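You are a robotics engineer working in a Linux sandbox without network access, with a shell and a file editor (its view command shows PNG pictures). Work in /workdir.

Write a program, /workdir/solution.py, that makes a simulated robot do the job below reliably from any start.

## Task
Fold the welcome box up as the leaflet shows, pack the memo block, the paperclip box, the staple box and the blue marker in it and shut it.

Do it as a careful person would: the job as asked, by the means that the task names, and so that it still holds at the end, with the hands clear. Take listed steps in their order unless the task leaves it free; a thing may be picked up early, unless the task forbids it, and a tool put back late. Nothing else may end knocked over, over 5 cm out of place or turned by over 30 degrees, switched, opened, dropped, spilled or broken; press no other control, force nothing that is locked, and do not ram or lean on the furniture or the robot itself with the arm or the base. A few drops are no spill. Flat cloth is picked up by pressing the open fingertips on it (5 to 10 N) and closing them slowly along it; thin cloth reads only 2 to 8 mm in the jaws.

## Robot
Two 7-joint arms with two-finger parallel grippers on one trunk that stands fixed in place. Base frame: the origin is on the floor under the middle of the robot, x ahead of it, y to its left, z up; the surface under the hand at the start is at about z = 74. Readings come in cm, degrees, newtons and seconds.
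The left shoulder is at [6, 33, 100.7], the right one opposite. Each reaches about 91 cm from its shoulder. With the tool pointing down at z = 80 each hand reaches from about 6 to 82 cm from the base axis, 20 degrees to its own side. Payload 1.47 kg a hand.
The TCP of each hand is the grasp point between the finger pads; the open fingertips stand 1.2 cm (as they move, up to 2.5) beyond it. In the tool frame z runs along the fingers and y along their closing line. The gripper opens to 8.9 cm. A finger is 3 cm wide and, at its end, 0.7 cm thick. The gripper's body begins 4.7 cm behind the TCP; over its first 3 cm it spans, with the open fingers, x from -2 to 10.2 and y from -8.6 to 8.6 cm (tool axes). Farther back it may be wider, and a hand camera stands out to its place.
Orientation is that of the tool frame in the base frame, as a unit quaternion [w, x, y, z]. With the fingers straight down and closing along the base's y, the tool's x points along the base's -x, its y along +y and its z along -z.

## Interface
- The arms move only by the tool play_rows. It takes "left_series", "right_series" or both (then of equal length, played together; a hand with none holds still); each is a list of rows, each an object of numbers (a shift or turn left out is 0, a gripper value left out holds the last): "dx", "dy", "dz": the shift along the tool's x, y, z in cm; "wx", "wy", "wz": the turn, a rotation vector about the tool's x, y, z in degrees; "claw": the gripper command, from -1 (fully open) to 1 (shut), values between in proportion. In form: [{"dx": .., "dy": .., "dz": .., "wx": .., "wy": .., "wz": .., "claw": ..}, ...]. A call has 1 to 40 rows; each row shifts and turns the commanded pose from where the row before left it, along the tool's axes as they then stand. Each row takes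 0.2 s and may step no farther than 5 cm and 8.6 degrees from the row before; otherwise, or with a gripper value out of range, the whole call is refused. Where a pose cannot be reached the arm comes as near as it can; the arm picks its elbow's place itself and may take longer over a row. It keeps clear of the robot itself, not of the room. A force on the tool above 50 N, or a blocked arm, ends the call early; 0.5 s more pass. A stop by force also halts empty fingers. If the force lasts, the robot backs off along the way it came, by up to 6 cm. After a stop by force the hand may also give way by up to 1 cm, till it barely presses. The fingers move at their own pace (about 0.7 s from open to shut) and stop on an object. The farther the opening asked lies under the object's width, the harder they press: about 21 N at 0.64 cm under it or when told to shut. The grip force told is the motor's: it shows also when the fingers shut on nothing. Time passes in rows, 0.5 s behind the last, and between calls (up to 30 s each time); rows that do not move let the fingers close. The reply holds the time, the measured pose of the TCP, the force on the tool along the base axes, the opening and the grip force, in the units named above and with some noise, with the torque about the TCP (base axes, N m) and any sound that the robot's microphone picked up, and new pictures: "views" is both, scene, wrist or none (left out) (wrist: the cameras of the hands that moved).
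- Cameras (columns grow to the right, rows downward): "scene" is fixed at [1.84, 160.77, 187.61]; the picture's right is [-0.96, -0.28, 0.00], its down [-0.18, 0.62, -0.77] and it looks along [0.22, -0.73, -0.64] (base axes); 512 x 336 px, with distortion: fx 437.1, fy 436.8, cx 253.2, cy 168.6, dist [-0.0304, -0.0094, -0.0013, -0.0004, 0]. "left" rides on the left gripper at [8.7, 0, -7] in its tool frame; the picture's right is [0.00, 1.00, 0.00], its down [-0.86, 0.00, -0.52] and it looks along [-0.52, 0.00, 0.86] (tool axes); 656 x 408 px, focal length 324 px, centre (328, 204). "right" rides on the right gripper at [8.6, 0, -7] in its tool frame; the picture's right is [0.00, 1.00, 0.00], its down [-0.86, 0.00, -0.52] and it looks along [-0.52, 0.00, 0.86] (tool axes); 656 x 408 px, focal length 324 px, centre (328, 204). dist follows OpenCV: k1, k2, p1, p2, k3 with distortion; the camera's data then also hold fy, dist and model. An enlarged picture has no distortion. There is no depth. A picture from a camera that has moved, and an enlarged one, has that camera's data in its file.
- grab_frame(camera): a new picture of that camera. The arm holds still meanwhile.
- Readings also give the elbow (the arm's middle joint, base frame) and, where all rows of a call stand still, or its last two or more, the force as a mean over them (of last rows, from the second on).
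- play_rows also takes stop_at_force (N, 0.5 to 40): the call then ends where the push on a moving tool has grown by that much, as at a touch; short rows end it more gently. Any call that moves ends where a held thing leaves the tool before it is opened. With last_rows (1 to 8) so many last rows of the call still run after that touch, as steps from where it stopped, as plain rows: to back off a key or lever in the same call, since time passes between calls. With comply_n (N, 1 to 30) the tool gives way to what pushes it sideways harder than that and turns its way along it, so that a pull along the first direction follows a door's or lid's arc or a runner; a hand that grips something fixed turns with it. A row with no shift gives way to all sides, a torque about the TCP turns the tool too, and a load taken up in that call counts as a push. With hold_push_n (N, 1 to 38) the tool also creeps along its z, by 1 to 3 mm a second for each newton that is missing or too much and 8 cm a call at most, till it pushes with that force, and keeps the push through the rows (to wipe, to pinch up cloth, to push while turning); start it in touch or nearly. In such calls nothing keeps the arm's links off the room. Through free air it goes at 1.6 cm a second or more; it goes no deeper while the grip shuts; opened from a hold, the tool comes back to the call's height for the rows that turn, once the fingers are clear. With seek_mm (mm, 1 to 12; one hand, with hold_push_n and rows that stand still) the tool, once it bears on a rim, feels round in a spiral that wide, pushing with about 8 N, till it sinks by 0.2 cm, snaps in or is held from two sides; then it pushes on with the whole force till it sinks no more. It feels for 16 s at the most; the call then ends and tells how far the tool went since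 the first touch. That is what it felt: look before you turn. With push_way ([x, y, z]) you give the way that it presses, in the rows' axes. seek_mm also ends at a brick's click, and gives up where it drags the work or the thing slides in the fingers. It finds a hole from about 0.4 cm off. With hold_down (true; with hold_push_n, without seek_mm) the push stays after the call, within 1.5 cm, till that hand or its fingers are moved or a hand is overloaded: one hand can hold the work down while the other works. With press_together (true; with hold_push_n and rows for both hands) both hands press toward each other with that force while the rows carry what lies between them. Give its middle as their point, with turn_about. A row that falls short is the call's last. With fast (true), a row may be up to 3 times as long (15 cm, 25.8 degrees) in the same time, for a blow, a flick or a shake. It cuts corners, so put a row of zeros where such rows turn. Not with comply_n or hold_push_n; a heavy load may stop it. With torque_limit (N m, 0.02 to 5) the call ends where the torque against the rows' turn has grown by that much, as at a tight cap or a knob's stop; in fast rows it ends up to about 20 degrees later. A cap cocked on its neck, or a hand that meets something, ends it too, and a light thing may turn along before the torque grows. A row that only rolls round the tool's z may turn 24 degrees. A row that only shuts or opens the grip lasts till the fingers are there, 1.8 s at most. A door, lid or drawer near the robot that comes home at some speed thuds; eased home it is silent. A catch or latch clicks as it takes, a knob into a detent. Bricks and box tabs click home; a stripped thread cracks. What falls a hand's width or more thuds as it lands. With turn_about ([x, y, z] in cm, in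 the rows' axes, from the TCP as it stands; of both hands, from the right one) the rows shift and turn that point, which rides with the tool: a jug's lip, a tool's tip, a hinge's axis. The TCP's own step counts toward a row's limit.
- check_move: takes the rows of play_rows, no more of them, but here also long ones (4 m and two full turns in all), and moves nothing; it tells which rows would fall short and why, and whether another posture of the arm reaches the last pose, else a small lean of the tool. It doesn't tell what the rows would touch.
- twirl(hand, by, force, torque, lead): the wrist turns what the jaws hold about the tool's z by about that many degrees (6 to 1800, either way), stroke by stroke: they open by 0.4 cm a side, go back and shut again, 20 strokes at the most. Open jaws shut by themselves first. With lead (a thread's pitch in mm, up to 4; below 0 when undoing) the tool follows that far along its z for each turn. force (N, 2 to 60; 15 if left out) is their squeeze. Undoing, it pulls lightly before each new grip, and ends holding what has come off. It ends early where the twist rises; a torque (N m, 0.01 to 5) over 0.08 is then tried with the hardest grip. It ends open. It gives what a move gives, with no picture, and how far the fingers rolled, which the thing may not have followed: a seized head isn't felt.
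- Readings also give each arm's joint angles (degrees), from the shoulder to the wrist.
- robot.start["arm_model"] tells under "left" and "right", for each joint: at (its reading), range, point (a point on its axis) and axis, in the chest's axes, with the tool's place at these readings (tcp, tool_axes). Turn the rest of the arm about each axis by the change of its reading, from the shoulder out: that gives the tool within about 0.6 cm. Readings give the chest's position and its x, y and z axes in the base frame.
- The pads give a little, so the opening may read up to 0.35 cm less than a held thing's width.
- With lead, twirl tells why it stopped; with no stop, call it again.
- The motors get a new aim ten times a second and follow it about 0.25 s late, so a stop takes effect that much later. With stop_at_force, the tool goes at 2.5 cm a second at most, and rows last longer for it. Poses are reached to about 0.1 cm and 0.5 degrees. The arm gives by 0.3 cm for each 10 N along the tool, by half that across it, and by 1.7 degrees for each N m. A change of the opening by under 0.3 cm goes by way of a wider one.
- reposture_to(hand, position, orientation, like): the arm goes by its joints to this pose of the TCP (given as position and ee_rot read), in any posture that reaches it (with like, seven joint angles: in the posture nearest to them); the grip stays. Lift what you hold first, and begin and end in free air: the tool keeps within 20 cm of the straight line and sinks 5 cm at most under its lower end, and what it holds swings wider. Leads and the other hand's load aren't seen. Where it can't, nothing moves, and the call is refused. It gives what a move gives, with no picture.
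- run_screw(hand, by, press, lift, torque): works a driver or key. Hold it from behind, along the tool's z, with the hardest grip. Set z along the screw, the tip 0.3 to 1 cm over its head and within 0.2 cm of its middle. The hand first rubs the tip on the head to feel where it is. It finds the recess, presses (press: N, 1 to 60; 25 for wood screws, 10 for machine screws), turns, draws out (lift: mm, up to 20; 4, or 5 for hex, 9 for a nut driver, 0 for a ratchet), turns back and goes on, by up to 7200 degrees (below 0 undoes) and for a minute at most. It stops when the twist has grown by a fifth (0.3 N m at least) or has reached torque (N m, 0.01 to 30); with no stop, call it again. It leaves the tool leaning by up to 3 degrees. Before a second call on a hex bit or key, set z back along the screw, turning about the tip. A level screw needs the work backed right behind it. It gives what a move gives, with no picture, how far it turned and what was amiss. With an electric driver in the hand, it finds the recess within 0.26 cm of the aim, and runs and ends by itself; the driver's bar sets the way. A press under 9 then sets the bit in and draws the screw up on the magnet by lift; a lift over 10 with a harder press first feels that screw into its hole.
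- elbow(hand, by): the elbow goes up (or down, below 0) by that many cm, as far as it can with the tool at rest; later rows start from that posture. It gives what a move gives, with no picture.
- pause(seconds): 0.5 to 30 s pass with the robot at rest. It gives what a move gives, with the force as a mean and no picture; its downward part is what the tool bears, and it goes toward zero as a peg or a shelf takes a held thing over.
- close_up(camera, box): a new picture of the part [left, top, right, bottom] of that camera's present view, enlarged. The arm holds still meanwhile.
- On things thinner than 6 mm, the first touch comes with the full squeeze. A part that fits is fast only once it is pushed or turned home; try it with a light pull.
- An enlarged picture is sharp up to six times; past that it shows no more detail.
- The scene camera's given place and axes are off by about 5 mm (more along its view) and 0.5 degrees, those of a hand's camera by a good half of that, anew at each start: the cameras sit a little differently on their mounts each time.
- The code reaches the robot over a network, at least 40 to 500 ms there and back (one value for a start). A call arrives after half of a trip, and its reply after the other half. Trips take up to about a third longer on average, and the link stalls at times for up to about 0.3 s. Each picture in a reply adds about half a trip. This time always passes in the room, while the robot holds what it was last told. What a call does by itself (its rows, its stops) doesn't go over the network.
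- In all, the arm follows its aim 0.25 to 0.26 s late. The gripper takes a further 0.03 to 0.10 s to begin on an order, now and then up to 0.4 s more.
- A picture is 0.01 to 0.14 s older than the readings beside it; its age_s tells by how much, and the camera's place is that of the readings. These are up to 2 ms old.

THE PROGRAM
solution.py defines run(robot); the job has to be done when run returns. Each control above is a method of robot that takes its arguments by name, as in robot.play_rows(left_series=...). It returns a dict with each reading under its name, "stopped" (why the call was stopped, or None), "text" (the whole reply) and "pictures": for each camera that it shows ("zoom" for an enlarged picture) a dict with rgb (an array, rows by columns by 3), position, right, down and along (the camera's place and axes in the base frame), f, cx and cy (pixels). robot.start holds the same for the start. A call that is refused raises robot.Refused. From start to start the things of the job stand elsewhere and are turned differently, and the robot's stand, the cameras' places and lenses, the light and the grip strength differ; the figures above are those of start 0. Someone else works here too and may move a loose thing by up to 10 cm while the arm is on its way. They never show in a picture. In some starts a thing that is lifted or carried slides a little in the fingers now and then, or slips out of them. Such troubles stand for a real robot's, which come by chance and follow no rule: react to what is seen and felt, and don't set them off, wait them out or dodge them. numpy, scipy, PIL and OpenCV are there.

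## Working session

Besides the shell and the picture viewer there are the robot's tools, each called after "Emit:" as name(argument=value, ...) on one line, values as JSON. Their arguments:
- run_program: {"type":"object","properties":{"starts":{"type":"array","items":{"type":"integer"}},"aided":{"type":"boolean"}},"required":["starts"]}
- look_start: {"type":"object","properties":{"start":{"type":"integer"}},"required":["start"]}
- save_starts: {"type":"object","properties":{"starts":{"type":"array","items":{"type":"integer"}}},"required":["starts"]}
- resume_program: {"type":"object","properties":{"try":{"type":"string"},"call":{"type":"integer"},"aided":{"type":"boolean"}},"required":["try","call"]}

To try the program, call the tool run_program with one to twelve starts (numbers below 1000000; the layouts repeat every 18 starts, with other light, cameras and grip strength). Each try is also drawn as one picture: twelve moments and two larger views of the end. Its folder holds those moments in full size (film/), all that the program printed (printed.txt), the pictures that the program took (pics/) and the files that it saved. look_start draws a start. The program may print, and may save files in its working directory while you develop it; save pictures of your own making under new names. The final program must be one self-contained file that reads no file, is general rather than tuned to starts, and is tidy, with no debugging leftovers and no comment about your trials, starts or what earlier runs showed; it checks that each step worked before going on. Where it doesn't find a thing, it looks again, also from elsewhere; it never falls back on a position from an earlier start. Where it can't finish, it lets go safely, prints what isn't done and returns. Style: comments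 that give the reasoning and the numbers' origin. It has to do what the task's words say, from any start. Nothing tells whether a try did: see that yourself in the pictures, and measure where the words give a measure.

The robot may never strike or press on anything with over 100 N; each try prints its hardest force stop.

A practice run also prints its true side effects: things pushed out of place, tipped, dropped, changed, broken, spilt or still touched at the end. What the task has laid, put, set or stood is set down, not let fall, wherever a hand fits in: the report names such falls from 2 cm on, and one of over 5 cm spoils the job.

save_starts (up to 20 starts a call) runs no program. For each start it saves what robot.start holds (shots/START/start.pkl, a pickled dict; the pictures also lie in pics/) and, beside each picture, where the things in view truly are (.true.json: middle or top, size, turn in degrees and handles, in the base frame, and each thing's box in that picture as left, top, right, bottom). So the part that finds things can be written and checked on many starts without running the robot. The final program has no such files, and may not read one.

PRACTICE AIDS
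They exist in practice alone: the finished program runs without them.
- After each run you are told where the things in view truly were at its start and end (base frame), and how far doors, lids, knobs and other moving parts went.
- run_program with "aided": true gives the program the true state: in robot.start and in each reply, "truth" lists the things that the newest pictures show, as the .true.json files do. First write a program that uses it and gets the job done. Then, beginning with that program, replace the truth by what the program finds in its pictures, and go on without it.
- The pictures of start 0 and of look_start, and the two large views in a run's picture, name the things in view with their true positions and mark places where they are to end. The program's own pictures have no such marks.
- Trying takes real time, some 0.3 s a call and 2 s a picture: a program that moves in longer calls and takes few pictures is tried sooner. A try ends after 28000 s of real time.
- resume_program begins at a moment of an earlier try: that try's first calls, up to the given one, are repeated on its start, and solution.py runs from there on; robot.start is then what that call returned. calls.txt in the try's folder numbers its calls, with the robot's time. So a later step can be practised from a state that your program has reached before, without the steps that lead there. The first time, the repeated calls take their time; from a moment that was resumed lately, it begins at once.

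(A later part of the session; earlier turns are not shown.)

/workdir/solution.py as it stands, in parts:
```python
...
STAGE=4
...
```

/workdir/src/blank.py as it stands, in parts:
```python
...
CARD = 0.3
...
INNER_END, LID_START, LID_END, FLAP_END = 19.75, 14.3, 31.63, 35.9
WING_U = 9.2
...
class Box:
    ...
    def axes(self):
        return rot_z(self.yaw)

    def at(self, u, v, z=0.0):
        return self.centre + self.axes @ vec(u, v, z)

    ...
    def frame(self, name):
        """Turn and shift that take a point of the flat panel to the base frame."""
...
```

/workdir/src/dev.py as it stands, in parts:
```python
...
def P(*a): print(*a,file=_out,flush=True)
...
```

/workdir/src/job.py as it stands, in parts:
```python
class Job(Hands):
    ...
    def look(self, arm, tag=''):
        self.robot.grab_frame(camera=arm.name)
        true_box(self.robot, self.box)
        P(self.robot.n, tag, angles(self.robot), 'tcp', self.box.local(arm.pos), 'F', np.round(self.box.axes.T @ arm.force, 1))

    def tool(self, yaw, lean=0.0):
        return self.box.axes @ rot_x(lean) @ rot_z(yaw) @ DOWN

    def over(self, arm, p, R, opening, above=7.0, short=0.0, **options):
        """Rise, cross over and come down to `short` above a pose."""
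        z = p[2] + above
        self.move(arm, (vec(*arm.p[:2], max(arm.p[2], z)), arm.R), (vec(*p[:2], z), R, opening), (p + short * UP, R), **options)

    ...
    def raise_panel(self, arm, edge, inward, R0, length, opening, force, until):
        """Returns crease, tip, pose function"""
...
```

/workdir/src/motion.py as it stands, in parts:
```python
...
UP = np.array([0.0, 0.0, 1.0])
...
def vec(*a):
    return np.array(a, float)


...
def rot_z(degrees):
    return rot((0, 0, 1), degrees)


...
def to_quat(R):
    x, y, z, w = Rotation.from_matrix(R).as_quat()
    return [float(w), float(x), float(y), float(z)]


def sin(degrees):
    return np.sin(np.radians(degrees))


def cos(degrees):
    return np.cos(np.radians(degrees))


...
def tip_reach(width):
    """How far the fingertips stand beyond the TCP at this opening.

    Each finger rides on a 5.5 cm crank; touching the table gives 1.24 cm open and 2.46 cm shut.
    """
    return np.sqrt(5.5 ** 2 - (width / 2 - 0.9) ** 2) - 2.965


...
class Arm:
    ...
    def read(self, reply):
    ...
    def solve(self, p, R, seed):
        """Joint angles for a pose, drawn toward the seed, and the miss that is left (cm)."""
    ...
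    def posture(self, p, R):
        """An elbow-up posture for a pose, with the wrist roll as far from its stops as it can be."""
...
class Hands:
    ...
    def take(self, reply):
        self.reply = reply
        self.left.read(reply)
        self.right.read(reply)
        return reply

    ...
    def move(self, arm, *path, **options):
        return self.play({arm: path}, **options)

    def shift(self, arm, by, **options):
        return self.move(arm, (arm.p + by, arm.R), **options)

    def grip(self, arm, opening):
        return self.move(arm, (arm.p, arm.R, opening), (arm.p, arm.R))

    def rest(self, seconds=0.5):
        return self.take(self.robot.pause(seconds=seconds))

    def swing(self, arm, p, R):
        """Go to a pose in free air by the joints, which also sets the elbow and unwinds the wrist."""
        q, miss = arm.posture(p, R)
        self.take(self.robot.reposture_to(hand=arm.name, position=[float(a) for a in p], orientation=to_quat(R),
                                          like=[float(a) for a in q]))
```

```bash
cd /workdir && cat src/blank.py src/dev.py && cat mk.sh lg.py show.py lay.py
```

```text
# ---------------------------------------------------------------- the blank
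# Measured on the flat blank, in cm. The origin is on the table under the middle of the base, u
# points away from the robot and v to its left, where the lid is. Creases lie at half the thickness.

CARD = 0.3
HALF_U, HALF_V = 9.65, 9.15     # the base, from crease to crease
WALL = 5.05                     # a wall, from its crease to its edge
EAR_V = 8.85                    # the ears' creases
INNER_END, LID_START, LID_END, FLAP_END = 19.75, 14.3, 31.63, 35.9
WING_U = 9.2


def mirrored(half):
    """An outline from its half at u > 0."""
    return half + [(-u, v) for u, v in half[::-1]]


def make_panels():
    """name: (parent, a point of the crease, the way from the crease to the edge, outline)."""
    panels = {
        "base": (None, (0, 0), (0, 0), mirrored([(9.65, -9.15), (9.65, 9.15)])),
        "front wall": ("base", (0, -9.15), (0, -1), mirrored([(9.65, -14.2), (9.65, -9.15)])),
        "wall top": ("front wall", (0, -14.2), (0, -1), mirrored([(9.2, -14.9), (9.2, -14.2)])),
        "inner wall": ("wall top", (0, -14.9), (0, -1), mirrored([(9.0, -19.75), (9.2, -14.9)])),
        "back wall": ("base", (0, 9.15), (0, 1), mirrored([(9.65, 9.15), (9.65, 14.3)])),
        "lid": ("back wall", (0, 14.3), (0, 1), mirrored([(9.2, 14.3), (9.2, 31.63)])),
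        "flap": ("lid", (0, 31.63), (0, 1), mirrored([(8.7, 31.63), (7.5, 35.9)])),
    }
    for side, s in (("near", -1), ("far", 1)):
        def placed(outline, t=1):
            return [(s * u, t * v) for u, v in outline][::s * t]
        panels[side + " side"] = ("base", (s * 9.65, 0), (s, 0),
                                  placed([(9.65, -8.85), (14.7, -8.85), (14.7, 8.85), (9.65, 8.85)]))
        panels[side + " wing"] = ("lid", (s * 9.2, 23), (s, 0),
                                  placed([(9.2, 15.0), (11.7, 16.6), (13.4, 19.7), (13.4, 29.4), (9.2, 30.9)]))
        for end, t in (("front", -1), ("back", 1)):
            panels[f"{side} {end} ear"] = (side + " side", (s * 12.2, t * 8.85), (0, t),
                                           placed([(10.0, 8.85), (14.5, 8.85), (14.5, 13.2), (13.0, 14.7), (10.0, 14.7)], t))
    return panels


PANELS = make_panels()


class Box:
    """Where the box lies and how far each crease is folded (degrees)."""

    def __init__(self, centre, yaw):
        self.centre, self.yaw = np.array(centre, float), yaw
        self.angle = {name: 0.0 for name in PANELS}

    @property
    def axes(self):
        return rot_z(self.yaw)

    def at(self, u, v, z=0.0):
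        return self.centre + self.axes @ vec(u, v, z)

    def local(self, p):
        return (p - self.centre) @ self.axes

    def frame(self, name):
        """Turn and shift that take a point of the flat panel to the base frame."""
        parent, (u, v), out, _ = PANELS[name]
        if parent is None:
            return self.axes, self.centre
        R, t = self.frame(parent)
        hinge, fold = vec(u, v, CARD / 2), rot(np.cross(vec(*out, 0), UP), self.angle[name])
        return R @ fold, t + R @ (hinge - fold @ hinge)

# ---- dev only
import pickle
TN={'left side':'near side','right side':'far side','lid flap':'flap','left lid wing':'near wing','right lid wing':'far wing','left front ear':'near front ear','left back ear':'near back ear','right front ear':'far front ear','right back ear':'far back ear'}
class Spy:
    def __init__(s,robot):
        s._r=robot; s.start=robot.start; s.Refused=robot.Refused; s.log=[]; s.n=0; s.tag=''; s.truth={}; s.fresh={}
        s._see(robot.start)
        if 'arm_model' not in s.start:
            P('no arm model', list(s.start)); s.start=dict(pickle.load(open('/workdir/shots/0/start.pkl','rb')),**s.start)
    def _see(s,r):
        if r.get('pictures'):
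            s.fresh={}
            for t in r.get('truth') or []:
                n=t['name'].replace('welcome box ',''); n=TN.get(n,n); s.truth[n]=t; s.fresh[n]=t
    def __getattr__(s,name):
        f=getattr(s._r,name)
        def g(**kw):
            r=f(**kw); s.n+=1; s._see(r)
            s.log.append(dict(n=s.n,name=name,tag=s.tag,kw=kw,r=r))
            if r.get('stopped') and 'stop_at_force' not in kw: P('   !',s.n,r['stopped'][:150])
            for w in ('click','thud','short'):
                if w in r['text']: P('   *',s.n,r['text'][max(0,r['text'].index(w)-60):][:160].replace('\n',' '))
            return r
        return g
    def save(s): pickle.dump(s.log,open('log.pkl','wb'))
def angles(spy):
    sh=lambda n:''.join(w[0] for w in n.split()).upper() if ' ' in n else n
    T=spy.fresh
    return ' '.join(f"{sh(n)}={t['now']:.0f}" for n,t in T.items() if 'now' in t and abs(t['now'])>0.5)+''.join(f" box{t['centre']},{t['yaw']},{t['tilt']}" for n,t in T.items() if n=='welcome box')
def true_box(spy,box=None):
    t=spy.truth['welcome box']
    b=box or Box((0,0,74),0)
    b.centre=vec(*t['centre'][:2],74); b.yaw=t['yaw']
    for n,t in spy.truth.items():
        if n in PANELS and 'now' in t: b.angle[n]=t['now']
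    return b
_out=open('out.txt','w')
def P(*a): print(*a,file=_out,flush=True)
np.set_printoptions(suppress=True,precision=2,linewidth=200)
#!/bin/bash
# mk.sh STAGE : dev build
cd /workdir; (cat src/motion.py src/blank.py src/dev.py; echo "STAGE=${1:-0}"; cat src/job.py) > solution.py; python3 -c "import ast;ast.parse(open('/workdir/solution.py').read())"
import sys,glob,pickle,numpy as np
run=sorted(glob.glob(f'/workdir/runs/{int(sys.argv[1]):03d}_*'))[0]
log=pickle.load(open(run+'/log.pkl','rb'))
for a in sys.argv[2:]:
    e=log[int(a.rstrip('t'))-1]; r=e['r']
    kw={k:(v if 'series' not in k else len(v)) for k,v in e['kw'].items()}
    print(e['n'],e['name'],kw,r['t'],'|',r['stopped'])
    for s in('left','right'):
        if s+'_series' in kw or kw.get('hand')==s: print('   ',r[s+'_position'],r[s+'_ee_rot'],r[s+'_force'],r[s+'_width'],r[s+'_joint angles'])
    if a.endswith('t'): print(r['text'][:700])
import sys,glob,cv2,numpy as np,re
# show.py run cam cols n1 n2 ... (picture file indices) ; 'last'
run=sorted(glob.glob(f'/workdir/runs/{int(sys.argv[1]):03d}_*'))[0]
cols=int(sys.argv[2]); fs=[]
for a in sys.argv[3:]:
    if a[0]=='f': fs+=sorted(glob.glob(f'{run}/film/{int(a[1:]):02d}_*.png'))
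    else:
        m=re.match(r'(\d+)(.*)',a); fs+=sorted(glob.glob(f'{run}/pics/{int(m.group(1)):03d}_{m.group(2)}*.png'))
I=[]
for f in fs:
    im=cv2.resize(cv2.imread(f),(656,408)); im=(255*(im/255.)**0.75).astype('u1')
    cv2.putText(im,f.split('/')[-1][:-4],(5,20),0,0.7,(0,255,255),2); I.append(im)
while len(I)%cols: I.append(I[0]*0)
g=np.vstack([np.hstack(I[i:i+cols]) for i in range(0,len(I),cols)])
if g.shape[1]>1400: g=cv2.resize(g,None,fx=1400/g.shape[1],fy=1400/g.shape[1],interpolation=cv2.INTER_AREA)
cv2.imwrite('/workdir/v/a.png',g)
import json,glob,pickle,numpy as np
np.set_printoptions(suppress=True,precision=1,linewidth=200)
def things(s):
    T={}
    for f in glob.glob(f'/workdir/shots/{s}/pics/*.true.json'):
        for t in json.load(open(f))['things']: T[t['name']]=t
    return T
if __name__=='__main__':
  for s in range(18):
    T=things(s); b=T.get('welcome box')
    if not b: print(s,list(T)); continue
    c=np.array(b['centre'][:2]); a=np.radians(b['yaw']); B=np.array([[np.cos(a),-np.sin(a)],[np.sin(a),np.cos(a)]])
    o=f"{s} box {c} {b['yaw']} "
    for n,t in T.items():
        if 'leaflet' in n or 'tray' in n or 'sheet' in n or 'memo' in n: o+=f"| {n} {B.T@(np.array(t['centre'][:2])-c)} z{t['centre'][2]} yaw {t['yaw']-b['yaw']} {t['size']} t{t['tilt']} "
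    print(o)
  st=pickle.load(open('/workdir/shots/0/start.pkl','rb')); print(st['arm_model']['left']); print(st['arm_model']['right']['range'])
```

```bash
cd /workdir && cat src/job.py
```

```text
class Job(Hands):
    def __init__(self, robot):
        super().__init__(robot)
        self.box = true_box(robot)

    def look(self, arm, tag=''):
        self.robot.grab_frame(camera=arm.name)
        true_box(self.robot, self.box)
        P(self.robot.n, tag, angles(self.robot), 'tcp', self.box.local(arm.pos), 'F', np.round(self.box.axes.T @ arm.force, 1))

    def tool(self, yaw, lean=0.0):
        return self.box.axes @ rot_x(lean) @ rot_z(yaw) @ DOWN

    def over(self, arm, p, R, opening, above=7.0, short=0.0, **options):
        """Rise, cross over and come down to `short` above a pose."""
        z = p[2] + above
        self.move(arm, (vec(*arm.p[:2], max(arm.p[2], z)), arm.R), (vec(*p[:2], z), R, opening), (p + short * UP, R), **options)

    def press(self, arm, force, rows, **options):
        self.move(arm, *[(arm.p, arm.R)] * rows, push=force, **options)

    def hold(self, arm, u, v, force=30.0, lean=25.0, opening=6.0, against=(0, 0, 0)):
        s = 1 if arm is self.right else -1
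        R = self.tool(s * 90, s * lean)
        self.over(arm, self.box.at(u, v, CARD) - R @ vec(1.5, 0, tip_reach(opening)), R, opening, short=0.5)
        self.press(arm, -force * UP, 12, hold_down=True)
        self.brace(arm, force, against)

    def brace(self, arm, force, against):
        for _ in range(2):
            off = (arm.force - against) * vec(1, 1, 0)
            if np.linalg.norm(off) < 2:
                break
            p = arm.p + 0.08 * off
            self.move(arm, (p, arm.R), *[(p, arm.R)] * 2, push=-force * UP, hold_down=True)
        P('  brace', self.box.axes.T @ arm.force)

    def raise_panel(self, arm, edge, inward, R0, length, opening, force, until):
        """Returns crease, tip, pose function"""
        x = 1.5 * np.sign(inward @ R0[:, 0])
        y = (opening / 2 + 0.3) * np.sign(np.cross(UP, inward) @ R0[:, 1])
        a, b = vec(x, -y, tip_reach(opening)), vec(x, y, tip_reach(opening))
        tip = (a + b) / 2
        R = rot_z(5) @ R0
        self.over(arm, edge + R0 @ vec(0, -y, 0) - 0.7 * inward - R @ a, R, opening, short=0.4)
        self.press(arm, -3 * UP, 4)
        table = arm.pos[2]
        self.move(arm, *[(arm.pos + 0.03 * UP + 0.4 * inward, R)] * 7, push=force * inward)
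        P('  contact', arm.pos[2] - table, self.box.axes.T @ arm.force)
        p = arm.p + (table + 0.03 - arm.pos[2] + 0.04 * max(0, arm.force[2])) * UP
        p[2] = arm.p[2] + (table + 0.03 - arm.pos[2]) + 0.015 * arm.force[2]
        path = [(p, R)]
        roll = np.degrees(0.98 / (opening + 0.6))
        for pivot, axis, angle, rows in ((b, inward, -roll, 6), (a, UP, -11, 6), (b, inward, roll, 3), (b, UP, 6, 3)):
            for _ in range(rows):
                turn = rot(axis, angle / rows)
                p, R = p + R @ pivot - turn @ R @ pivot, turn @ R
                path.append((p, R))
        self.move(arm, *path, push=force * inward)
        crease = arm.pos + arm.ori @ tip + length * inward
        crease[2] = self.box.centre[2] + CARD / 2
        self.look(arm, 'lifted')

        def pose(angle, lean, reach=None):
            out, normal = -cos(angle) * inward + sin(angle) * UP, -sin(angle) * inward - cos(angle) * UP
            R = rot(np.cross(inward, UP), lean) @ R0
            p = crease + (reach or length) * out + CARD / 2 * normal
            if not reach:
                p += np.interp(angle, (35, 60), (0.7, 1.2)) * R[:, 2]
            return p - R @ tip, R
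        ahead = (arm.p - arm.pos) @ inward * inward
        first = np.degrees(0.9 / length)
        angles = np.linspace(first, until, 14)
        path = [pose(a, np.interp(length * sin(a), (0.9, 1.9), (0, 16))) for a in angles]
        self.move(arm, *[(p + ahead, R) for p, R in path], push=force * inward); self.look(arm, 'raised')
        return crease, tip, pose

    def fold_side(self, name):
        box, arm = self.box, self.left
        s = PANELS[name][2][0]
        inward = box.axes @ vec(-s, 0, 0)
        R0 = self.tool(90 - 90 * s)
        crease, tip, pose = self.raise_panel(arm, box.at(s * (HALF_U + WALL), 3.5), inward, R0, WALL, 6.0, 9, 46)
        path = [pose(a, 16) for a in (54, 61, 68)] + [pose(a, np.interp(a, (75, 100), (16, 0)), 3.9) for a in range(75, 146, 7)]
        self.move(arm, *path, pose(150, 0, 3.9))
        for _ in range(2):
            off = arm.pos + arm.ori @ tip - crease
            angle = np.degrees(np.arctan2(off[2], -off @ inward)) + 2.2
            self.shift(arm, 1.5 * (pose(147, 0, 3.9)[0] - pose(angle, 0, 3.9)[0]))
        self.rest(18); self.look(arm, f'held {angle:.0f}')
        self.move(arm, *[pose(a, 0, 3.9) for a in (135, 120, 105, 90)], (crease - 2.5 * inward + 4 * UP - R0 @ tip, R0))
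        self.shift(arm, 6 * UP); self.look(arm, 'done')
        if box.angle[name] < 70: raise Failed(name)

    def fold_flat(self, name, edge, inward, R0, length, target, opening=5.0):
        box, arm = self.box, self.left
        crease, tip, pose = self.raise_panel(arm, edge, inward, R0, length, opening, 10, 48)
        r = length - 1.0
        path = [pose(a, 16) for a in (54, 61, 68)] + [pose(a, np.interp(a, (75, 100), (16, 0)), r) for a in np.linspace(75, target, 13)]
        self.move(arm, *path)
        self.rest(8); self.look(arm, 'held')
        self.move(arm, *[pose(a, 0, r) for a in (150, 135, 120, 105, 90)], (crease - 2.5 * inward + r * UP - R0 @ tip, R0))
        self.shift(arm, 6 * UP); self.look(arm, 'done')
        if box.angle[name] < 70: raise Failed(name)

    def hold_front(self, force=20):
        R = self.tool(180, 20)
        self.over(self.right, self.box.at(0, -8.9, 5.35) - R @ vec(0, 0, tip_reach(0)), R, 0.0, short=0.5)
        self.press(self.right, -force * UP, 10, hold_down=True)

    def drag(self, by):
        box, arm = self.box, self.right
        self.over(arm, box.at(-HALF_U - 0.3, -2, 4.5), self.tool(90, 15), 4.0)
        self.grip(arm, 0)
        self.shift(arm, box.axes @ by, step=1)
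        self.grip(arm, 4)
        self.shift(arm, 5 * UP)

    def fold_ear(self, arm, su, sv, lean=25):
        box, wide = self.box, 7.0
        R = self.tool(-90 * sv, -lean * sv)
        inner = np.sign(-su * box.axes[:, 0] @ R[:, 1])

        def corner(u, v, opening):
            """The leading corner of the inner finger's pad, from the ear's crease (outward positive)."""
            p = box.at(su * (HALF_U + 0.2 + u), sv * (EAR_V + v), 3.2)
            return p - R @ vec(-1.5, inner * opening / 2, tip_reach(opening)), R, opening

        def pose(angle, opening):
            thick = np.interp(angle, (60, 90), (0.9, 0))
            return corner(-4.0 * sin(angle) + 0.15 * cos(angle) + thick, 4.0 * cos(angle) + 0.15 * sin(angle), opening)
        self.over(arm, *corner(4.0, 3.5, 0.0), above=5)
        self.move(arm, *[pose(a, np.interp(a, (0, 50), (0, wide))) for a in range(0, 141, 10)])
        end = 1.75
        self.move(arm, *[corner(0.15 - end, -4.0, end)] * 4, step=0.5)
        self.rest(2); self.look(arm, f'squeezed {arm.width}')
        self.grip(arm, wide)
        self.move(arm, corner(-0.25 - wide, -4.0, wide), step=0.7); self.look(arm, 'nudged')
        self.move(arm, corner(1.0 - wide, -4.0, wide), corner(1.0 - wide, -4.0, wide), step=0.7)
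        self.shift(arm, 5 * UP); self.look(arm, 'ear done')

    def raise_front(self):
        box, arm = self.box, self.right
        inward, R0 = box.axes[:, 1], self.tool(90)
        crease, tip, pose = self.raise_panel(arm, box.at(0, -INNER_END), inward, R0, 10.5, 4.5, 3.5, 45)
        self.move(arm, *[pose(a, 16) for a in (50, 55, 60, 65, 70)], *[pose(a, 16, 8.5) for a in (76, 82, 88, 94)]); self.look(arm, 'front up')
        self.rest(5)
        self.shift(arm, -10 * inward, step=1.5); self.look(arm, 'front free')

    def roll_front(self, yaw=180):
        box, arm = self.box, self.right
        inner = np.sign(box.axes[:, 1] @ self.tool(yaw)[:, 1])

        def corner(v, z, lean, opening):
            R = self.tool(yaw, lean)
            return box.at(0, v, z) - R @ vec(0, inner * opening / 2, tip_reach(opening)), R, opening
        self.move(arm, corner(-19, 15, 15, 0), corner(-19, 7, 15, 0))
        self.move(arm, corner(-15, 8, 15, 0), corner(-12, 9, 15, 0), corner(-9.6, 9.3, 15, 0), step=0.8); self.look(arm, 'upright')
        for a in (20, 40, 60, 75, 90, 105, 120, 135, 150, 165, 180):
            top = min(a, 90)
            hinge = vec(0, -HALF_V + 0.7 * sin(top), 5.2 + 0.7 * cos(top))
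            p = hinge + 3.6 * vec(0, sin(a), cos(a)) + 0.15 * vec(0, -cos(a), sin(a))
            lean = np.interp(a, (0, 90, 165), (15, 22, 0))
            v = p[1] - np.interp(a, (60, 90), (0.6, 0))
            opening = np.interp(a, (20, 60), (0, 6)) if a < 90 else (v + 9.3) * cos(lean) + np.interp(a, (90, 135), (1.2, 0))
            self.move(arm, corner(v, p[2], lean, opening), step=0.4, turn=3); self.look(arm, f'roll {a} w={arm.width}')
        self.grip(arm, 0); self.look(arm, f'squeezed {arm.width}')
        self.grip(arm, 4); self.shift(arm, 6 * UP); self.look(arm, 'rolled')

def run(robot):
    robot=Spy(robot); j=Job(robot); L,R=j.left,j.right; box=j.box
    L.opening,R.opening=L.width,R.width
    try:
      if STAGE<=0:
        j.swing(L,box.at(-12,14,24),j.tool(180))
        j.swing(R,box.at(0,-16,22),j.tool(90))
        j.hold(R,0,-6,36,against=box.axes@vec(5,0,0))
        j.look(L,'held')
        j.fold_side('near side')
        j.swing(L,box.at(8,16,24),j.tool(0))
        j.drag(vec(-4,2.5,0)); j.look(R,'dragged')
        j.hold(R,0,-6,36,against=box.axes@vec(-5,0,0))
        j.look(L,'held')
        j.fold_side('far side')
      if STAGE<=1:
        j.swing(L,box.at(8,14,20),j.tool(-90))
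        j.fold_ear(L,1,1); j.fold_ear(L,-1,1)
        j.move(L,(box.at(0,14,18),L.R)); j.shift(R,10*UP); j.move(R,(box.at(0,-16,16),j.tool(90)))
        j.hold(L,0,3,20,lean=20); j.look(R,'held')
        j.fold_ear(R,1,-1); j.fold_ear(R,-1,-1)
      if STAGE<=2:
        j.raise_front()
      if STAGE==3 or STAGE<3:
        j.roll_front()
      if STAGE==3.5:
        Rt=j.tool(180)
        def c(w,z): return box.at(0,-9.3+w/2,z+tip_reach(w)),Rt,w
        j.move(R,c(3.1,1.2),c(3.1,0.45),step=0.3,turn=3); j.look(R,'low')
        for w in (2.6,2.2,1.8,1.4,1.0):
            j.move(R,c(w,0.45),c(w,0.45),step=0.15); j.look(R,f'w {w} {R.width}')
        j.grip(R,0); j.look(R,f'shut {R.width}')
        j.shift(R,0.6*UP,step=0.15); j.look(R,f'up {R.width}')
        j.shift(R,-0.6*UP,step=0.15); j.look(R,f'down {R.width}')
        j.grip(R,4); j.shift(R,7*UP); j.look(R,'rolled'); j.rest(5); j.look(R,'5s')
      if STAGE==4:
        j.shift(L,10*UP); j.move(L,(box.at(0,14,18),j.tool(-90)))
        j.hold_front(); j.look(L,'top pressed')
        j.fold_ear(L,-1,1,0)
        j.swing(L,box.at(12,28,18),j.tool(0))
        j.shift(R,12*UP); j.move(R,(R.p,j.tool(90)))
        j.hold(R,0,17.5,36,against=box.axes@vec(-5,0,0)); j.look(L,'held')
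        U,V=box.axes[:,0],box.axes[:,1]
        j.fold_flat('far wing',box.at(13.4,26),-U,j.tool(0),4.2,163)
        j.swing(L,box.at(-12,30,18),j.tool(180)); j.brace(R,36,5*U); j.look(L,'held')
        j.fold_flat('near wing',box.at(-13.4,26),U,j.tool(180),4.2,163)
        j.move(L,(box.at(0,38,14),j.tool(-90)))
        j.hold(R,0,21,36,against=-5*V); j.look(L,'held')
        j.fold_flat('flap',box.at(0,FLAP_END),-V,j.tool(-90),4.27,170)
        j.shift(R,12*UP); j.move(R,(box.at(0,-9,16),j.tool(180)))
        j.hold_front(25); j.look(L,'held')
        crease,tip,pose=j.raise_panel(L,box.at(0,LID_END+0.15),-V,j.tool(-90),22.5,5.0,3.5,20)
        for a in (30,45,60,75,90,100):
            j.move(L,pose(a,30,20.5),step=1.5); j.look(L,a)
        j.move(L,*[pose(a,30,20.5) for a in (85,70,55)],step=1.5); j.look(L,'free')
    except Failed as e: P('FAILED',e)
    finally: robot.save()
```

```bash
cd /workdir && ls runs | tail -5 && cat runs/023_start6/out.txt && ls start0/pics && python3 lay.py | cut -c1-330 | head -19
```

```text
020_start17
020_start6
021_start6
022_start6
023_start6
   ! 1 stopped in row 2 (left hand): the held thing left the tool; the commanded pose is now the measured one
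6 top pressed WT=80 FW=90 IW=99 FFE=90 FS=89 NS=89 FBE=92 NBE=-8 box[41.7, 7.6, 74.1],14.0,0 tcp [ 0.03 13.95 17.99] F [-0.1 -0.   0.1]
11 squeezed 1.74 WT=80 NBE=164 FW=90 IW=99 NS=89 NFE=90 FS=89 FBE=91 box[41.8, 7.7, 74.2],14.0,0 tcp [-9.42  6.41  5.78] F [ 0.6 -0.   0.1]
14 nudged WT=80 NBE=93 FW=90 IW=99 NS=92 FBE=91 FS=89 box[41.8, 7.7, 74.1],14.0,0 tcp [-6.22  6.35  4.91] F [-3.8 -0.1  1.9]
17 ear done WT=80 FW=90 IW=99 NBE=93 NFE=90 NS=92 FS=89 FBE=91 box[41.8, 7.7, 74.2],14.0,0 tcp [-7.25  6.36 10.2 ] F [-0.1 -0.1  0. ]
  brace [-4.48  0.15 34.5 ]
25 held FBE=91 NBE=93 FS=89 NS=92 IW=99 WT=80 box[41.9, 7.9, 74.2],14.0,0 tcp [11.9  27.84 18.  ] F [-0.1  0.3  0.2]
  contact 0.1599999999999966 [ 8.04  0.94 -0.35]
30 lifted FW=10 NBE=93 FS=89 NS=92 IW=99 WT=80 FW=90 box[41.9, 7.9, 74.2],14.0,0 tcp [14.67 26.14  2.34] F [ 9.5 -1.1 -2.9]
32 raised FW=41 NBE=93 FS=89 NS=92 IW=99 WT=80 FW=90 box[42.0, 7.9, 74.2],15.0,0 tcp [14.51 25.98  3.94] F [9.1 0.1 1.9]
35 held FW=163 NBE=93 FS=89 NS=91 IW=99 WT=80 FW=90 box[42.0, 7.9, 74.2],15.0,0 tcp [ 7.64 26.06  3.53] F [2.8 0.1 2.6]
38 done FW=97 FBE=91 NBE=93 FS=89 NS=91 IW=99 WT=80 box[42.0, 7.9, 74.2],15.0,0 tcp [13.23 25.77 11.46] F [ 0.1 -0.   0. ]
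  brace [ 2.19  0.75 35.2 ]
42 held FW=97 NBE=93 NS=91 FS=89 IW=99 WT=80 FW=90 box[42.0, 7.9, 74.2],15.0,0 tcp [-12.01  30.04  18.01] F [0.5 0.5 0.3]
   * 43 row 5 (row 5: joint 2, 4 at its end (1 is at the shoulder); short by 2.7 cm and 0.0 degrees) right_position: [37.14, 25.42, 76.59] right_ee_rot: [-0.158, 0.766,
  contact 0.09000000000000341 [ 0.43 -0.17 -0.24]
47 lifted FW=97 NBE=93 NS=91 FS=89 IW=99 WT=80 FW=90 box[42.0, 7.9, 74.2],15.0,0 tcp [-5.76 25.16  8.49] F [-0.  -0.1  0.6]
49 raised FW=97 NBE=93 NS=91 FS=89 IW=98 WT=80 FW=90 box[42.0, 7.9, 74.2],15.0,0 tcp [ 1.18 25.05  5.35] F [-1.6  2.7 -2.4]
52 held FW=97 NBE=93 NS=91 FS=89 IW=98 FW=90 WT=81 box[41.9, 7.4, 74.2],15.0,0 tcp [ 1.6  25.46  3.5 ] F [-0.   0.2 -0.4]
55 done FW=97 NW=1 NBE=93 NS=91 FS=89 IW=98 FW=90 WT=81 box[41.8, 7.4, 74.2],16.0,0 tcp [-3.68 25.88 11.66] F [ 0.7  0.6 -0.2]
FAILED near wing
000_left.json
000_left.png
000_right.json
000_right.png
000_scene.json
000_scene.png
0 box [38.1 29.9] 23.0 | memo block [ -9.5 -41. ] z75.3 yaw -54.0 [5.1, 7.6, 1.8] t0 
1 box [45.7 18.2] 3.0 | memo block [  7.3 -37.5] z75.3 yaw -21.0 [5.1, 7.6, 1.8] t0 | stationery tray [  6.9 -37.4] z74.7 yaw -109.0 [17.0, 28.0, 1.4] t0 
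2 box [40.1 21.3] -7.0 | memo block [  9.1 -35.4] z75.3 yaw -20.0 [5.1, 7.6, 1.8] t0 | stationery tray [  8.7 -35.2] z74.7 yaw -108.0 [17.0, 28.0, 1.4] t0 | welcome box leaflet [29.6  3.9] z87.3 yaw -83.0 [42.0, 19.3, 26.5] t0 
3 box [40.   8.8] 13.0 | memo block [ -2.8 -40.6] z75.3 yaw -127.0 [5.1, 7.6, 1.8] t0 | welcome box leaflet [28.1  0.5] z87.3 yaw -102.0 [42.0, 19.3, 26.5] t0 
4 box [45.8 22.1] 10.0 | memo block [  5.2 -40.1] z75.3 yaw -92.0 [5.1, 7.6, 1.8] t0 | stationery tray [  5.2 -39.6] z74.7 yaw -180.0 [17.0, 28.0, 1.4] t0 
5 box [43.2 22.4] -8.0 | memo block [ 11.4 -40.9] z75.3 yaw -3.0 [5.1, 7.6, 1.8] t0 | welcome box leaflet [27.6  2.5] z87.3 yaw -81.0 [42.0, 19.3, 26.5] t0 
6 box [45.5  6.1] 15.0 | memo block [ -4.4 -40.8] z75.3 yaw -98.0 [5.1, 7.6, 1.8] t0 | stationery tray [ -4.4 -40.2] z74.7 yaw -186.0 [17.0, 28.0, 1.4] t0 
7 box [49.1  7.3] 17.0 | memo block [-16.4 -36.8] z75.3 yaw -69.0 [5.1, 7.6, 1.8] t0 | stationery tray [-16.6 -36.3] z74.7 yaw -157.0 [17.0, 28.0, 1.4] t0 
8 box [38.3 21.5] -20.0 | memo block [ 11.2 -41.7] z75.3 yaw -108.0 [5.1, 7.6, 1.8] t0 | welcome box leaflet [33.1  0.8] z87.3 yaw -87.0 [42.0, 19.3, 26.5] t0 | stationery tray [ 11.3 -41.2] z74.7 yaw 164.0 [17.0, 28.0, 1.4] t0 
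9 box [39.  11.4] 12.0 | memo block [ -5.1 -39.3] z75.3 yaw 26.0 [5.1, 7.6, 1.8] t0 | welcome box leaflet [30.4 -2.5] z87.3 yaw -98.0 [42.0, 19.3, 26.5] t0 
10 box [40.9 15.9] -6.0 | memo block [ 17.3 -37.1] z75.3 yaw 165.0 [5.1, 7.6, 1.8] t0 | welcome box leaflet [26.   4.9] z87.3 yaw -90.0 [42.0, 19.3, 26.5] t0 
11 box [40.8 19.8] -17.0 | memo block [  6.2 -41.4] z75.3 yaw 87.0 [5.1, 7.6, 1.8] t0 | welcome box leaflet [29.9 -2. ] z87.3 yaw -86.0 [42.0, 19.3, 26.5] t0 | stationery tray [  6.2 -41.9] z74.7 yaw -1.0 [17.0, 28.0, 1.4] t0 
12 box [48.9 20.3] -8.0 | memo block [ 13.2 -33.8] z75.3 yaw -164.0 [5.1, 7.6, 1.8] t0 | stationery tray [ 13.7 -33.6] z74.7 yaw 108.0 [17.0, 28.0, 1.4] t0 
13 box [41.1 -0.6] 12.0 | memo block [  6.5 -34.3] z75.3 yaw -192.0 [5.1, 7.6, 1.8] t0 | stationery tray [  7.  -34.3] z74.7 yaw 80.0 [17.0, 28.0, 1.4] t0 
14 box [45.5 22.4] -11.0 | memo block [  9.5 -53.3] z75.3 yaw 114.0 [5.1, 7.6, 1.8] t0 
15 box [56.7 21.8] 1.0 | memo block [  3.8 -45.1] z75.3 yaw -46.0 [5.1, 7.6, 1.8] t0 | stationery tray [  3.5 -44.7] z74.7 yaw -134.0 [17.0, 28.0, 1.4] t0 
16 box [51.  27.9] 1.0 | memo block [ -7.2 -47.6] z75.3 yaw -99.0 [5.1, 7.6, 1.8] t0 | stationery tray [ -7.1 -47.1] z74.7 yaw 173.0 [17.0, 28.0, 1.4] t0 
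17 box [48.1 29.4] -7.0 | memo block [  4.8 -41.2] z75.3 yaw -165.0 [5.1, 7.6, 1.8] t0 | stationery tray [  5.2 -41.1] z74.7 yaw 107.0 [17.0, 28.0, 1.4] t0 
{'at': [71.63, -42.39, -40.33, 124.92, -25.85, 89.94, -140.41], 'range': [[-175.0, 175.0], [-116.0, 118.0], [-175.0, 175.0], [-3.0, 181.0], [-175.0, 175.0], [-95.0, 178.0], [-175.0, 175.0]], 'point': [[6.0, 33.0, 0.0], [6.0, 33.0, 0.0], [-0.22, 51.75, 21.64], [3.93, 50.01, 24.34], [32.49, 30.79, 31.27], [32.49, 30.79, 31.27], [3
```

View /workdir/start0/pics/000_scene.png

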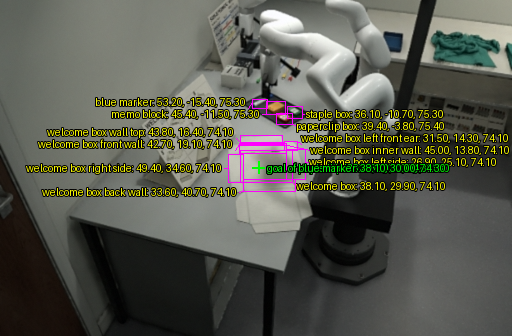

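```bash
cd /workdir && ls v runs/004* runs/023_start6 runs/023_start6/film; ls runs; cat shots/2/pics/000_scene.true.json | head -c 3500
```

```text
runs/004_start6:
calls.txt
film
film.png
log.pkl
pics
printed.txt
solution.py

runs/023_start6:
calls.txt
film
film.png
log.pkl
out.txt
pics
printed.txt
solution.py

runs/023_start6/film:
00_242s.png
01_255s.png
02_270s.png
03_270s.png
04_285s.png
05_301s.png
06_318s.png
07_338s.png
08_358s.png
09_358s.png
10_377s.png
11_379s.png

v:
a.png
b.png
c.png
d.png
002_start2
003_start2
004_start6
005_start6
006_start6
007_start6
008_start6
009_start6
010_start6
011_start6
012_start6
013_start6
014_start6
015_start6
016_start6
017_start6
018_start6
019_start6
020_start17
020_start6
021_start6
022_start6
023_start6
{"time_s": 0.0, "things": [{"name": "welcome box", "centre": [40.1, 21.3, 74.1], "size": [19.3, 18.3, 0.3], "yaw": -7.0, "tilt": 0, "foot_top_z": [74.0, 74.3], "box": [201, 145, 265, 208]}, {"name": "memo block", "centre": [44.8, -14.9, 75.3], "size": [5.1, 7.6, 1.8], "yaw": -27.0, "tilt": 0, "foot_top_z": [74.4, 76.2], "box": [330, 152, 357, 176]}, {"name": "welcome box inside", "top": [40.2, 21.5, 74.3], "size": [16.6, 14.6], "yaw": -7.0}, {"name": "paperclip box", "centre": [38.2, -7.7, 75.4], "size": [4.0, 6.0, 2.0], "yaw": -111.0, "tilt": 0, "foot_top_z": [74.4, 76.4], "box": [313, 172, 331, 194]}, {"name": "staple box", "centre": [35.5, -14.8, 75.3], "size": [3.6, 6.6, 1.8], "yaw": -118.0, "tilt": 0, "foot_top_z": [74.4, 76.2], "box": [335, 179, 354, 203]}, {"name": "blue marker", "centre": [53.0, -18.2, 75.3], "size": [1.8, 1.8, 12.6], "yaw": 158.0, "tilt": 90, "foot_top_z": [74.2, 76.4], "box": [334, 133, 361, 146]}, {"name": "stationery tray", "centre": [44.4, -14.7, 74.7], "size": [17.0, 28.0, 1.4], "yaw": -115.0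, "tilt": 0, "foot_top_z": [74.0, 75.4], "box": [303, 129, 381, 214]}, {"name": "welcome box back wall", "centre": [41.5, 33.0, 74.1], "moves": "turns", "axis": [0.99, -0.12, 0.0], "pivot": [41.2, 30.4, 74.1], "now": -0.0, "shut_open": [90.0, 0.0], "box": [185, 143, 211, 199]}, {"name": "welcome box right side", "centre": [52.3, 19.9, 74.1], "moves": "turns", "axis": [-0.12, -0.99, 0.0], "pivot": [49.7, 20.2, 74.1], "now": 0.0, "shut_open": [90.0, 0.0], "box": [215, 132, 267, 152]}, {"name": "blue marker cap", "centre": [51.1, -22.6, 75.3], "size": [1.8, 1.8, 4.6], "yaw": 158.0, "tilt": 90, "foot_top_z": [74.2, 76.4], "box": [360, 143, 374, 152]}, {"name": "welcome box right back ear", "centre": [53.6, 31.5, 74.1], "handles": [[53.5, 33.7, 74.1]], "moves": "turns", "axis": [0.99, -0.12, 0.0], "pivot": [53.4, 28.6, 74.1], "now": 0.0, "shut_open": [90.0, 0.0], "box": [196, 132, 211, 144]}, {"name": "welcome box front wall", "centre": [38.8, 9.7, 74.1], "moves": "turns", "axis": [-0.99, 0.12, 0.0], "pivot": [39.1, 12.2, 74.1], "now": -0.0, "shut_open": [90.0, 0.0], "box": [257, 152, 281, 210]}, {"name": "welcome box leaflet", "centre": [70.0, 21.6, 87.3], "size": [42.0, 19.3, 26.5], "yaw": -90.0, "tilt": 0, "foot_top_z": [74.0, 100.5], "box": [163, 35, 304, 121]}, {"name": "welcome box left side", "centre": [28.0, 22.8, 74.1], "moves": "turns", "axis": [0.12, 0.99, 0.0], "pivot": [30.6, 22.5, 74.1], "now": 0.0, "shut_open": [90.0, 0.0], "box": [198, 199, 256, 223]}, {"name": "welcome box right front ear", "centre": [50.9, 8.2, 74.1], "handles": [[50.2, 6.0, 74.1]], "moves": "turns", "axis": [-0.99, 0.12, 0.0], "pivot": [51.3, 11.1, 74.1], "now": -0.0, "shut_open": [90.0, 0.0], "box": [264, 139, 283, 154]}, {"name": "welcome box left back ear", "centre": [29.4, 34.4, 74.1],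 "handles": [[30.7, 36.4, 74.1]], "moves": "turns", "axis": [0.99, -0.12, 0.0], "pivot": [29.0, 31.5, 74.1], "now": 0.0, "shut_open": [90.0, 0.0], "box": [182, 198, 202, 214]}]}
```

```bash
cd /workdir && ls runs/002_start2/pics runs/003_start2/pics | head -60; python3 show.py 23 3 f0 f3 f6 f8 f9 f11
```

```text
runs/002_start2/pics:
000_left.json
000_left.png
000_right.json
000_right.png
000_scene.json
000_scene.png
001_left.json
001_left.png
001_scene.json
001_scene.png
002_zoom.json
002_zoom.png
003_zoom.json
003_zoom.png
004_zoom.json
004_zoom.png
005_zoom.json
005_zoom.png
006_zoom.json
006_zoom.png
007_zoom.json
007_zoom.png
008_left.json
008_left.png
008_scene.json
008_scene.png

runs/003_start2/pics:
000_left.json
000_left.png
000_right.json
000_right.png
000_scene.json
000_scene.png
001_left.json
001_left.png
002_left.json
002_left.png
003_left.json
003_left.png
005_left.json
005_left.png
006_left.json
006_left.png
007_left.json
007_left.png
009_left.json
009_left.png
```

View /workdir/v/a.png

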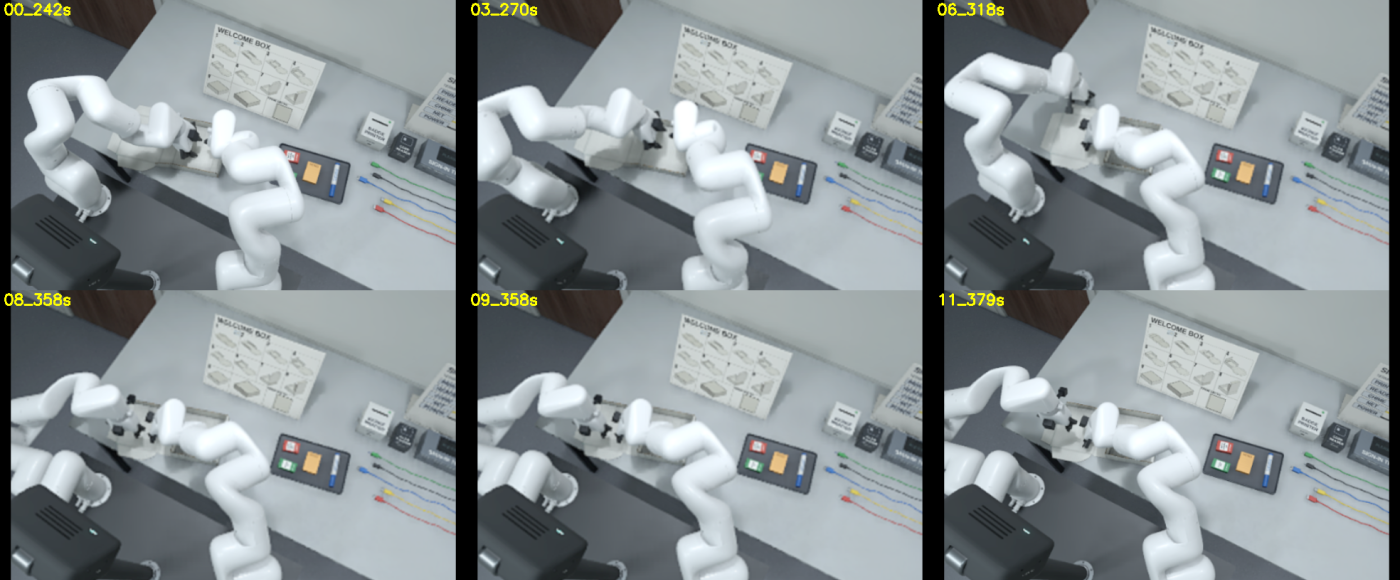

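```bash
cd /workdir && python3 show.py 2 2 2 3 4 5 6 7
```

```text
(no output)
```

View /workdir/v/a.png

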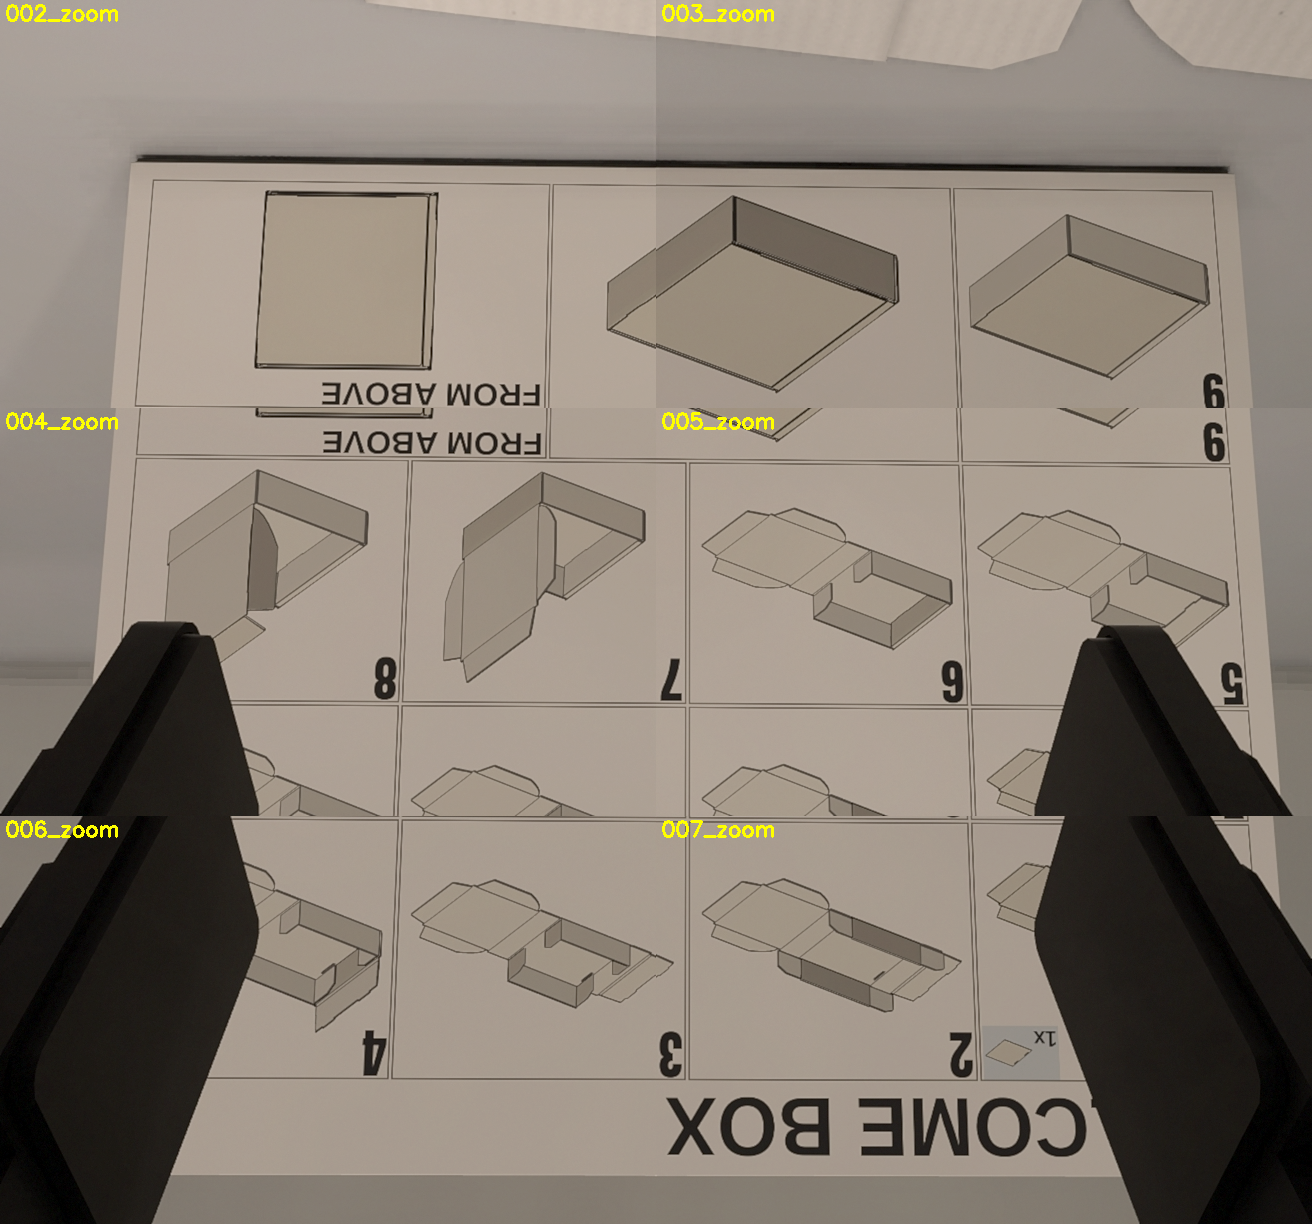

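```bash
cd /workdir && sed -n 172,180p runs/023_start6/calls.txt | cut -c1-200; python3 lg.py 23 17 18 43t
```

```text
172 290.7 s play_rows
173 290.8 s grab_frame
174 292.0 s play_rows
175 293.2 s play_rows
176 293.2 s grab_frame
177 300.0 s reposture_to
178 301.3 s play_rows
179 304.3 s play_rows
180 307.2 s play_rowsTraceback (most recent call last):
  File "/workdir/lg.py", line 7, in <module>
    print(e['n'],e['name'],kw,r['t'],'|',r['stopped'])
                              ~^^^^^
KeyError: 't'
```

```bash
cd /workdir && python3 - <<'E'
s=open('src/job.py').read()
s=s.replace("""        self.robot.grab_frame(camera=arm.name)
""","""        self.robot.grab_frame(camera=arm if isinstance(arm,str) else arm.name)
        arm=self.left if isinstance(arm,str) else arm
""")
s=s.replace("""def run(robot):""","""    def pinch_front(self):
        box, arm = self.box, self.right
        self.over(arm, box.at(0, -8.8, 0.7 + tip_reach(1.0)), self.tool(0), 4.0, above=8)
        self.grip(arm, 0)

    def carry_box(self, centre, yaw):
        box, arm = self.box, self.right
        turn = rot_z(yaw - box.yaw)
        self.move(arm, (centre + turn @ (arm.p - box.centre), turn @ arm.R), step=1, turn=3)
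        box.centre, box.yaw = centre, yaw

    def raise_lid(self):
        box, arm = self.box, self.left
        V = box.axes[:, 1]
        crease, tip, pose = self.raise_panel(arm, box.at(0, FLAP_END), -V, self.tool(-90), 26.6, 5.0, 3.5, 25)
        self.look('scene', 25)
        for a, r in ((35, 26.4), (45, 26.2), (55, 25.8), (65, 25.3)):
            p, R = pose(a, 16)
            self.move(arm, (p + (r - 26.6) * (cos(a) * V + sin(a) * UP), R), step=1); self.look('scene', a)
        self.move(arm, pose(75, 30, 23.5), pose(88, 30, 23), step=1); self.look('scene', 88)
        R = self.tool(-90, -30)
        for v, z in ((9.5, 18), (9, 14), (8.4, 11), (7.8, 8.5)):
            self.move(arm, (box.at(0, v, z) - R @ tip, R), step=1); self.look('scene', (v, z))
        self.rest(5)
        self.shift(arm, 14 * V + 6 * UP, step=1.5); self.look('scene', 'free')

    def wing_pose(self, s, fold, slant, back=0.0, opening=0.0, bend=None):
        box, name = self.box, ('near wing', 'far wing')[s > 0]
        box.angle[name] = fold
        if bend is not None:
            box.angle['back wall'], box.angle['lid'] = bend
        F, t = box.frame(name)
        z, x = vec(-s * sin(slant), -cos(slant), 0), vec(-s * cos(slant), sin(slant), 0)
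        tip = vec(s * (WING_U + 2.0), 28.6, CARD / 2) - 1.5 * x
        return t + F @ (tip - (tip_reach(0.3) + back) * z), F @ np.c_[x, np.cross(z, x), z], opening

    def swing_via(self, arm, poses):
        q, miss = arm.posture(*poses[0][:2])
        for p, R, *_ in poses[1:]:
            q, miss = arm.solve(p, R, q)
        P('  swing', q, miss)
        from_ = [float(a) for a in p]
        self.take(self.robot.reposture_to(hand=arm.name, position=from_, orientation=to_quat(R), like=[float(a) for a in q]))

    def fold_wing(self, s):
        box, arm = self.box, self.left
        W = lambda *a, **k: self.wing_pose(s, *a, **k)
        now = vec(box.angle['back wall'], box.angle['lid'])
        low = now + (55 - now.sum()) * vec(0.55, 0.45)
        self.swing_via(arm, [W(60, 30), W(30, 20), W(0, 20, 10)])
        self.move(arm, W(0, 20, 10, 6), W(0, 20, 0, 6), step=2)
        self.grip(arm, 0); self.look('scene', f'pinched {arm.width}')
        self.move(arm, *[W(a, 20, bend=now + (low - now) * a / 90) for a in range(0, 91, 6)]); self.look('scene', f'90 {arm.width}')
        self.grip(arm, 1.0)
        self.move(arm, *[W(90, b, 0, 1.0) for b in range(20, 61, 5)]); self.look('scene', f'slanted {arm.width}')
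        self.grip(arm, 0)
        for end in (140, 150, 156):
            self.move(arm, *[W(a, 60) for a in np.linspace(90 if end == 140 else end - 6, end, 10 if end == 140 else 2)]); self.look('scene', f'{end} {arm.width}')
        self.rest(15); self.look('scene', 'held')
        self.move(arm, *[W(a, 60) for a in np.linspace(156, 90, 10)])
        self.grip(arm, 2.5)
        self.move(arm, W(90, 45, 2, 2.5), W(90, 20, 8, 2.5), step=1.5); self.look('scene', 'wing done')

def run(robot):""")
s=s.replace("""    except Failed as e""","""      if STAGE==5:
        j.shift(R,10*UP); j.swing(R,box.at(0,-12,16),j.tool(0))
        j.pinch_front(); j.carry_box(box.at(2,-7),8); j.look(R,f'carried {R.width}')
        j.swing(L,box.at(0,36,14),j.tool(-90))
        j.raise_lid()
      if STAGE in (5,6):
        j.shift(L,(108-L.p[2])*UP)
        j.fold_wing(1)
        j.fold_wing(-1)
    except Failed as e""")
open('src/job.py','w').write(s)
E
./mk.sh 5
```

```text
(no output)
```

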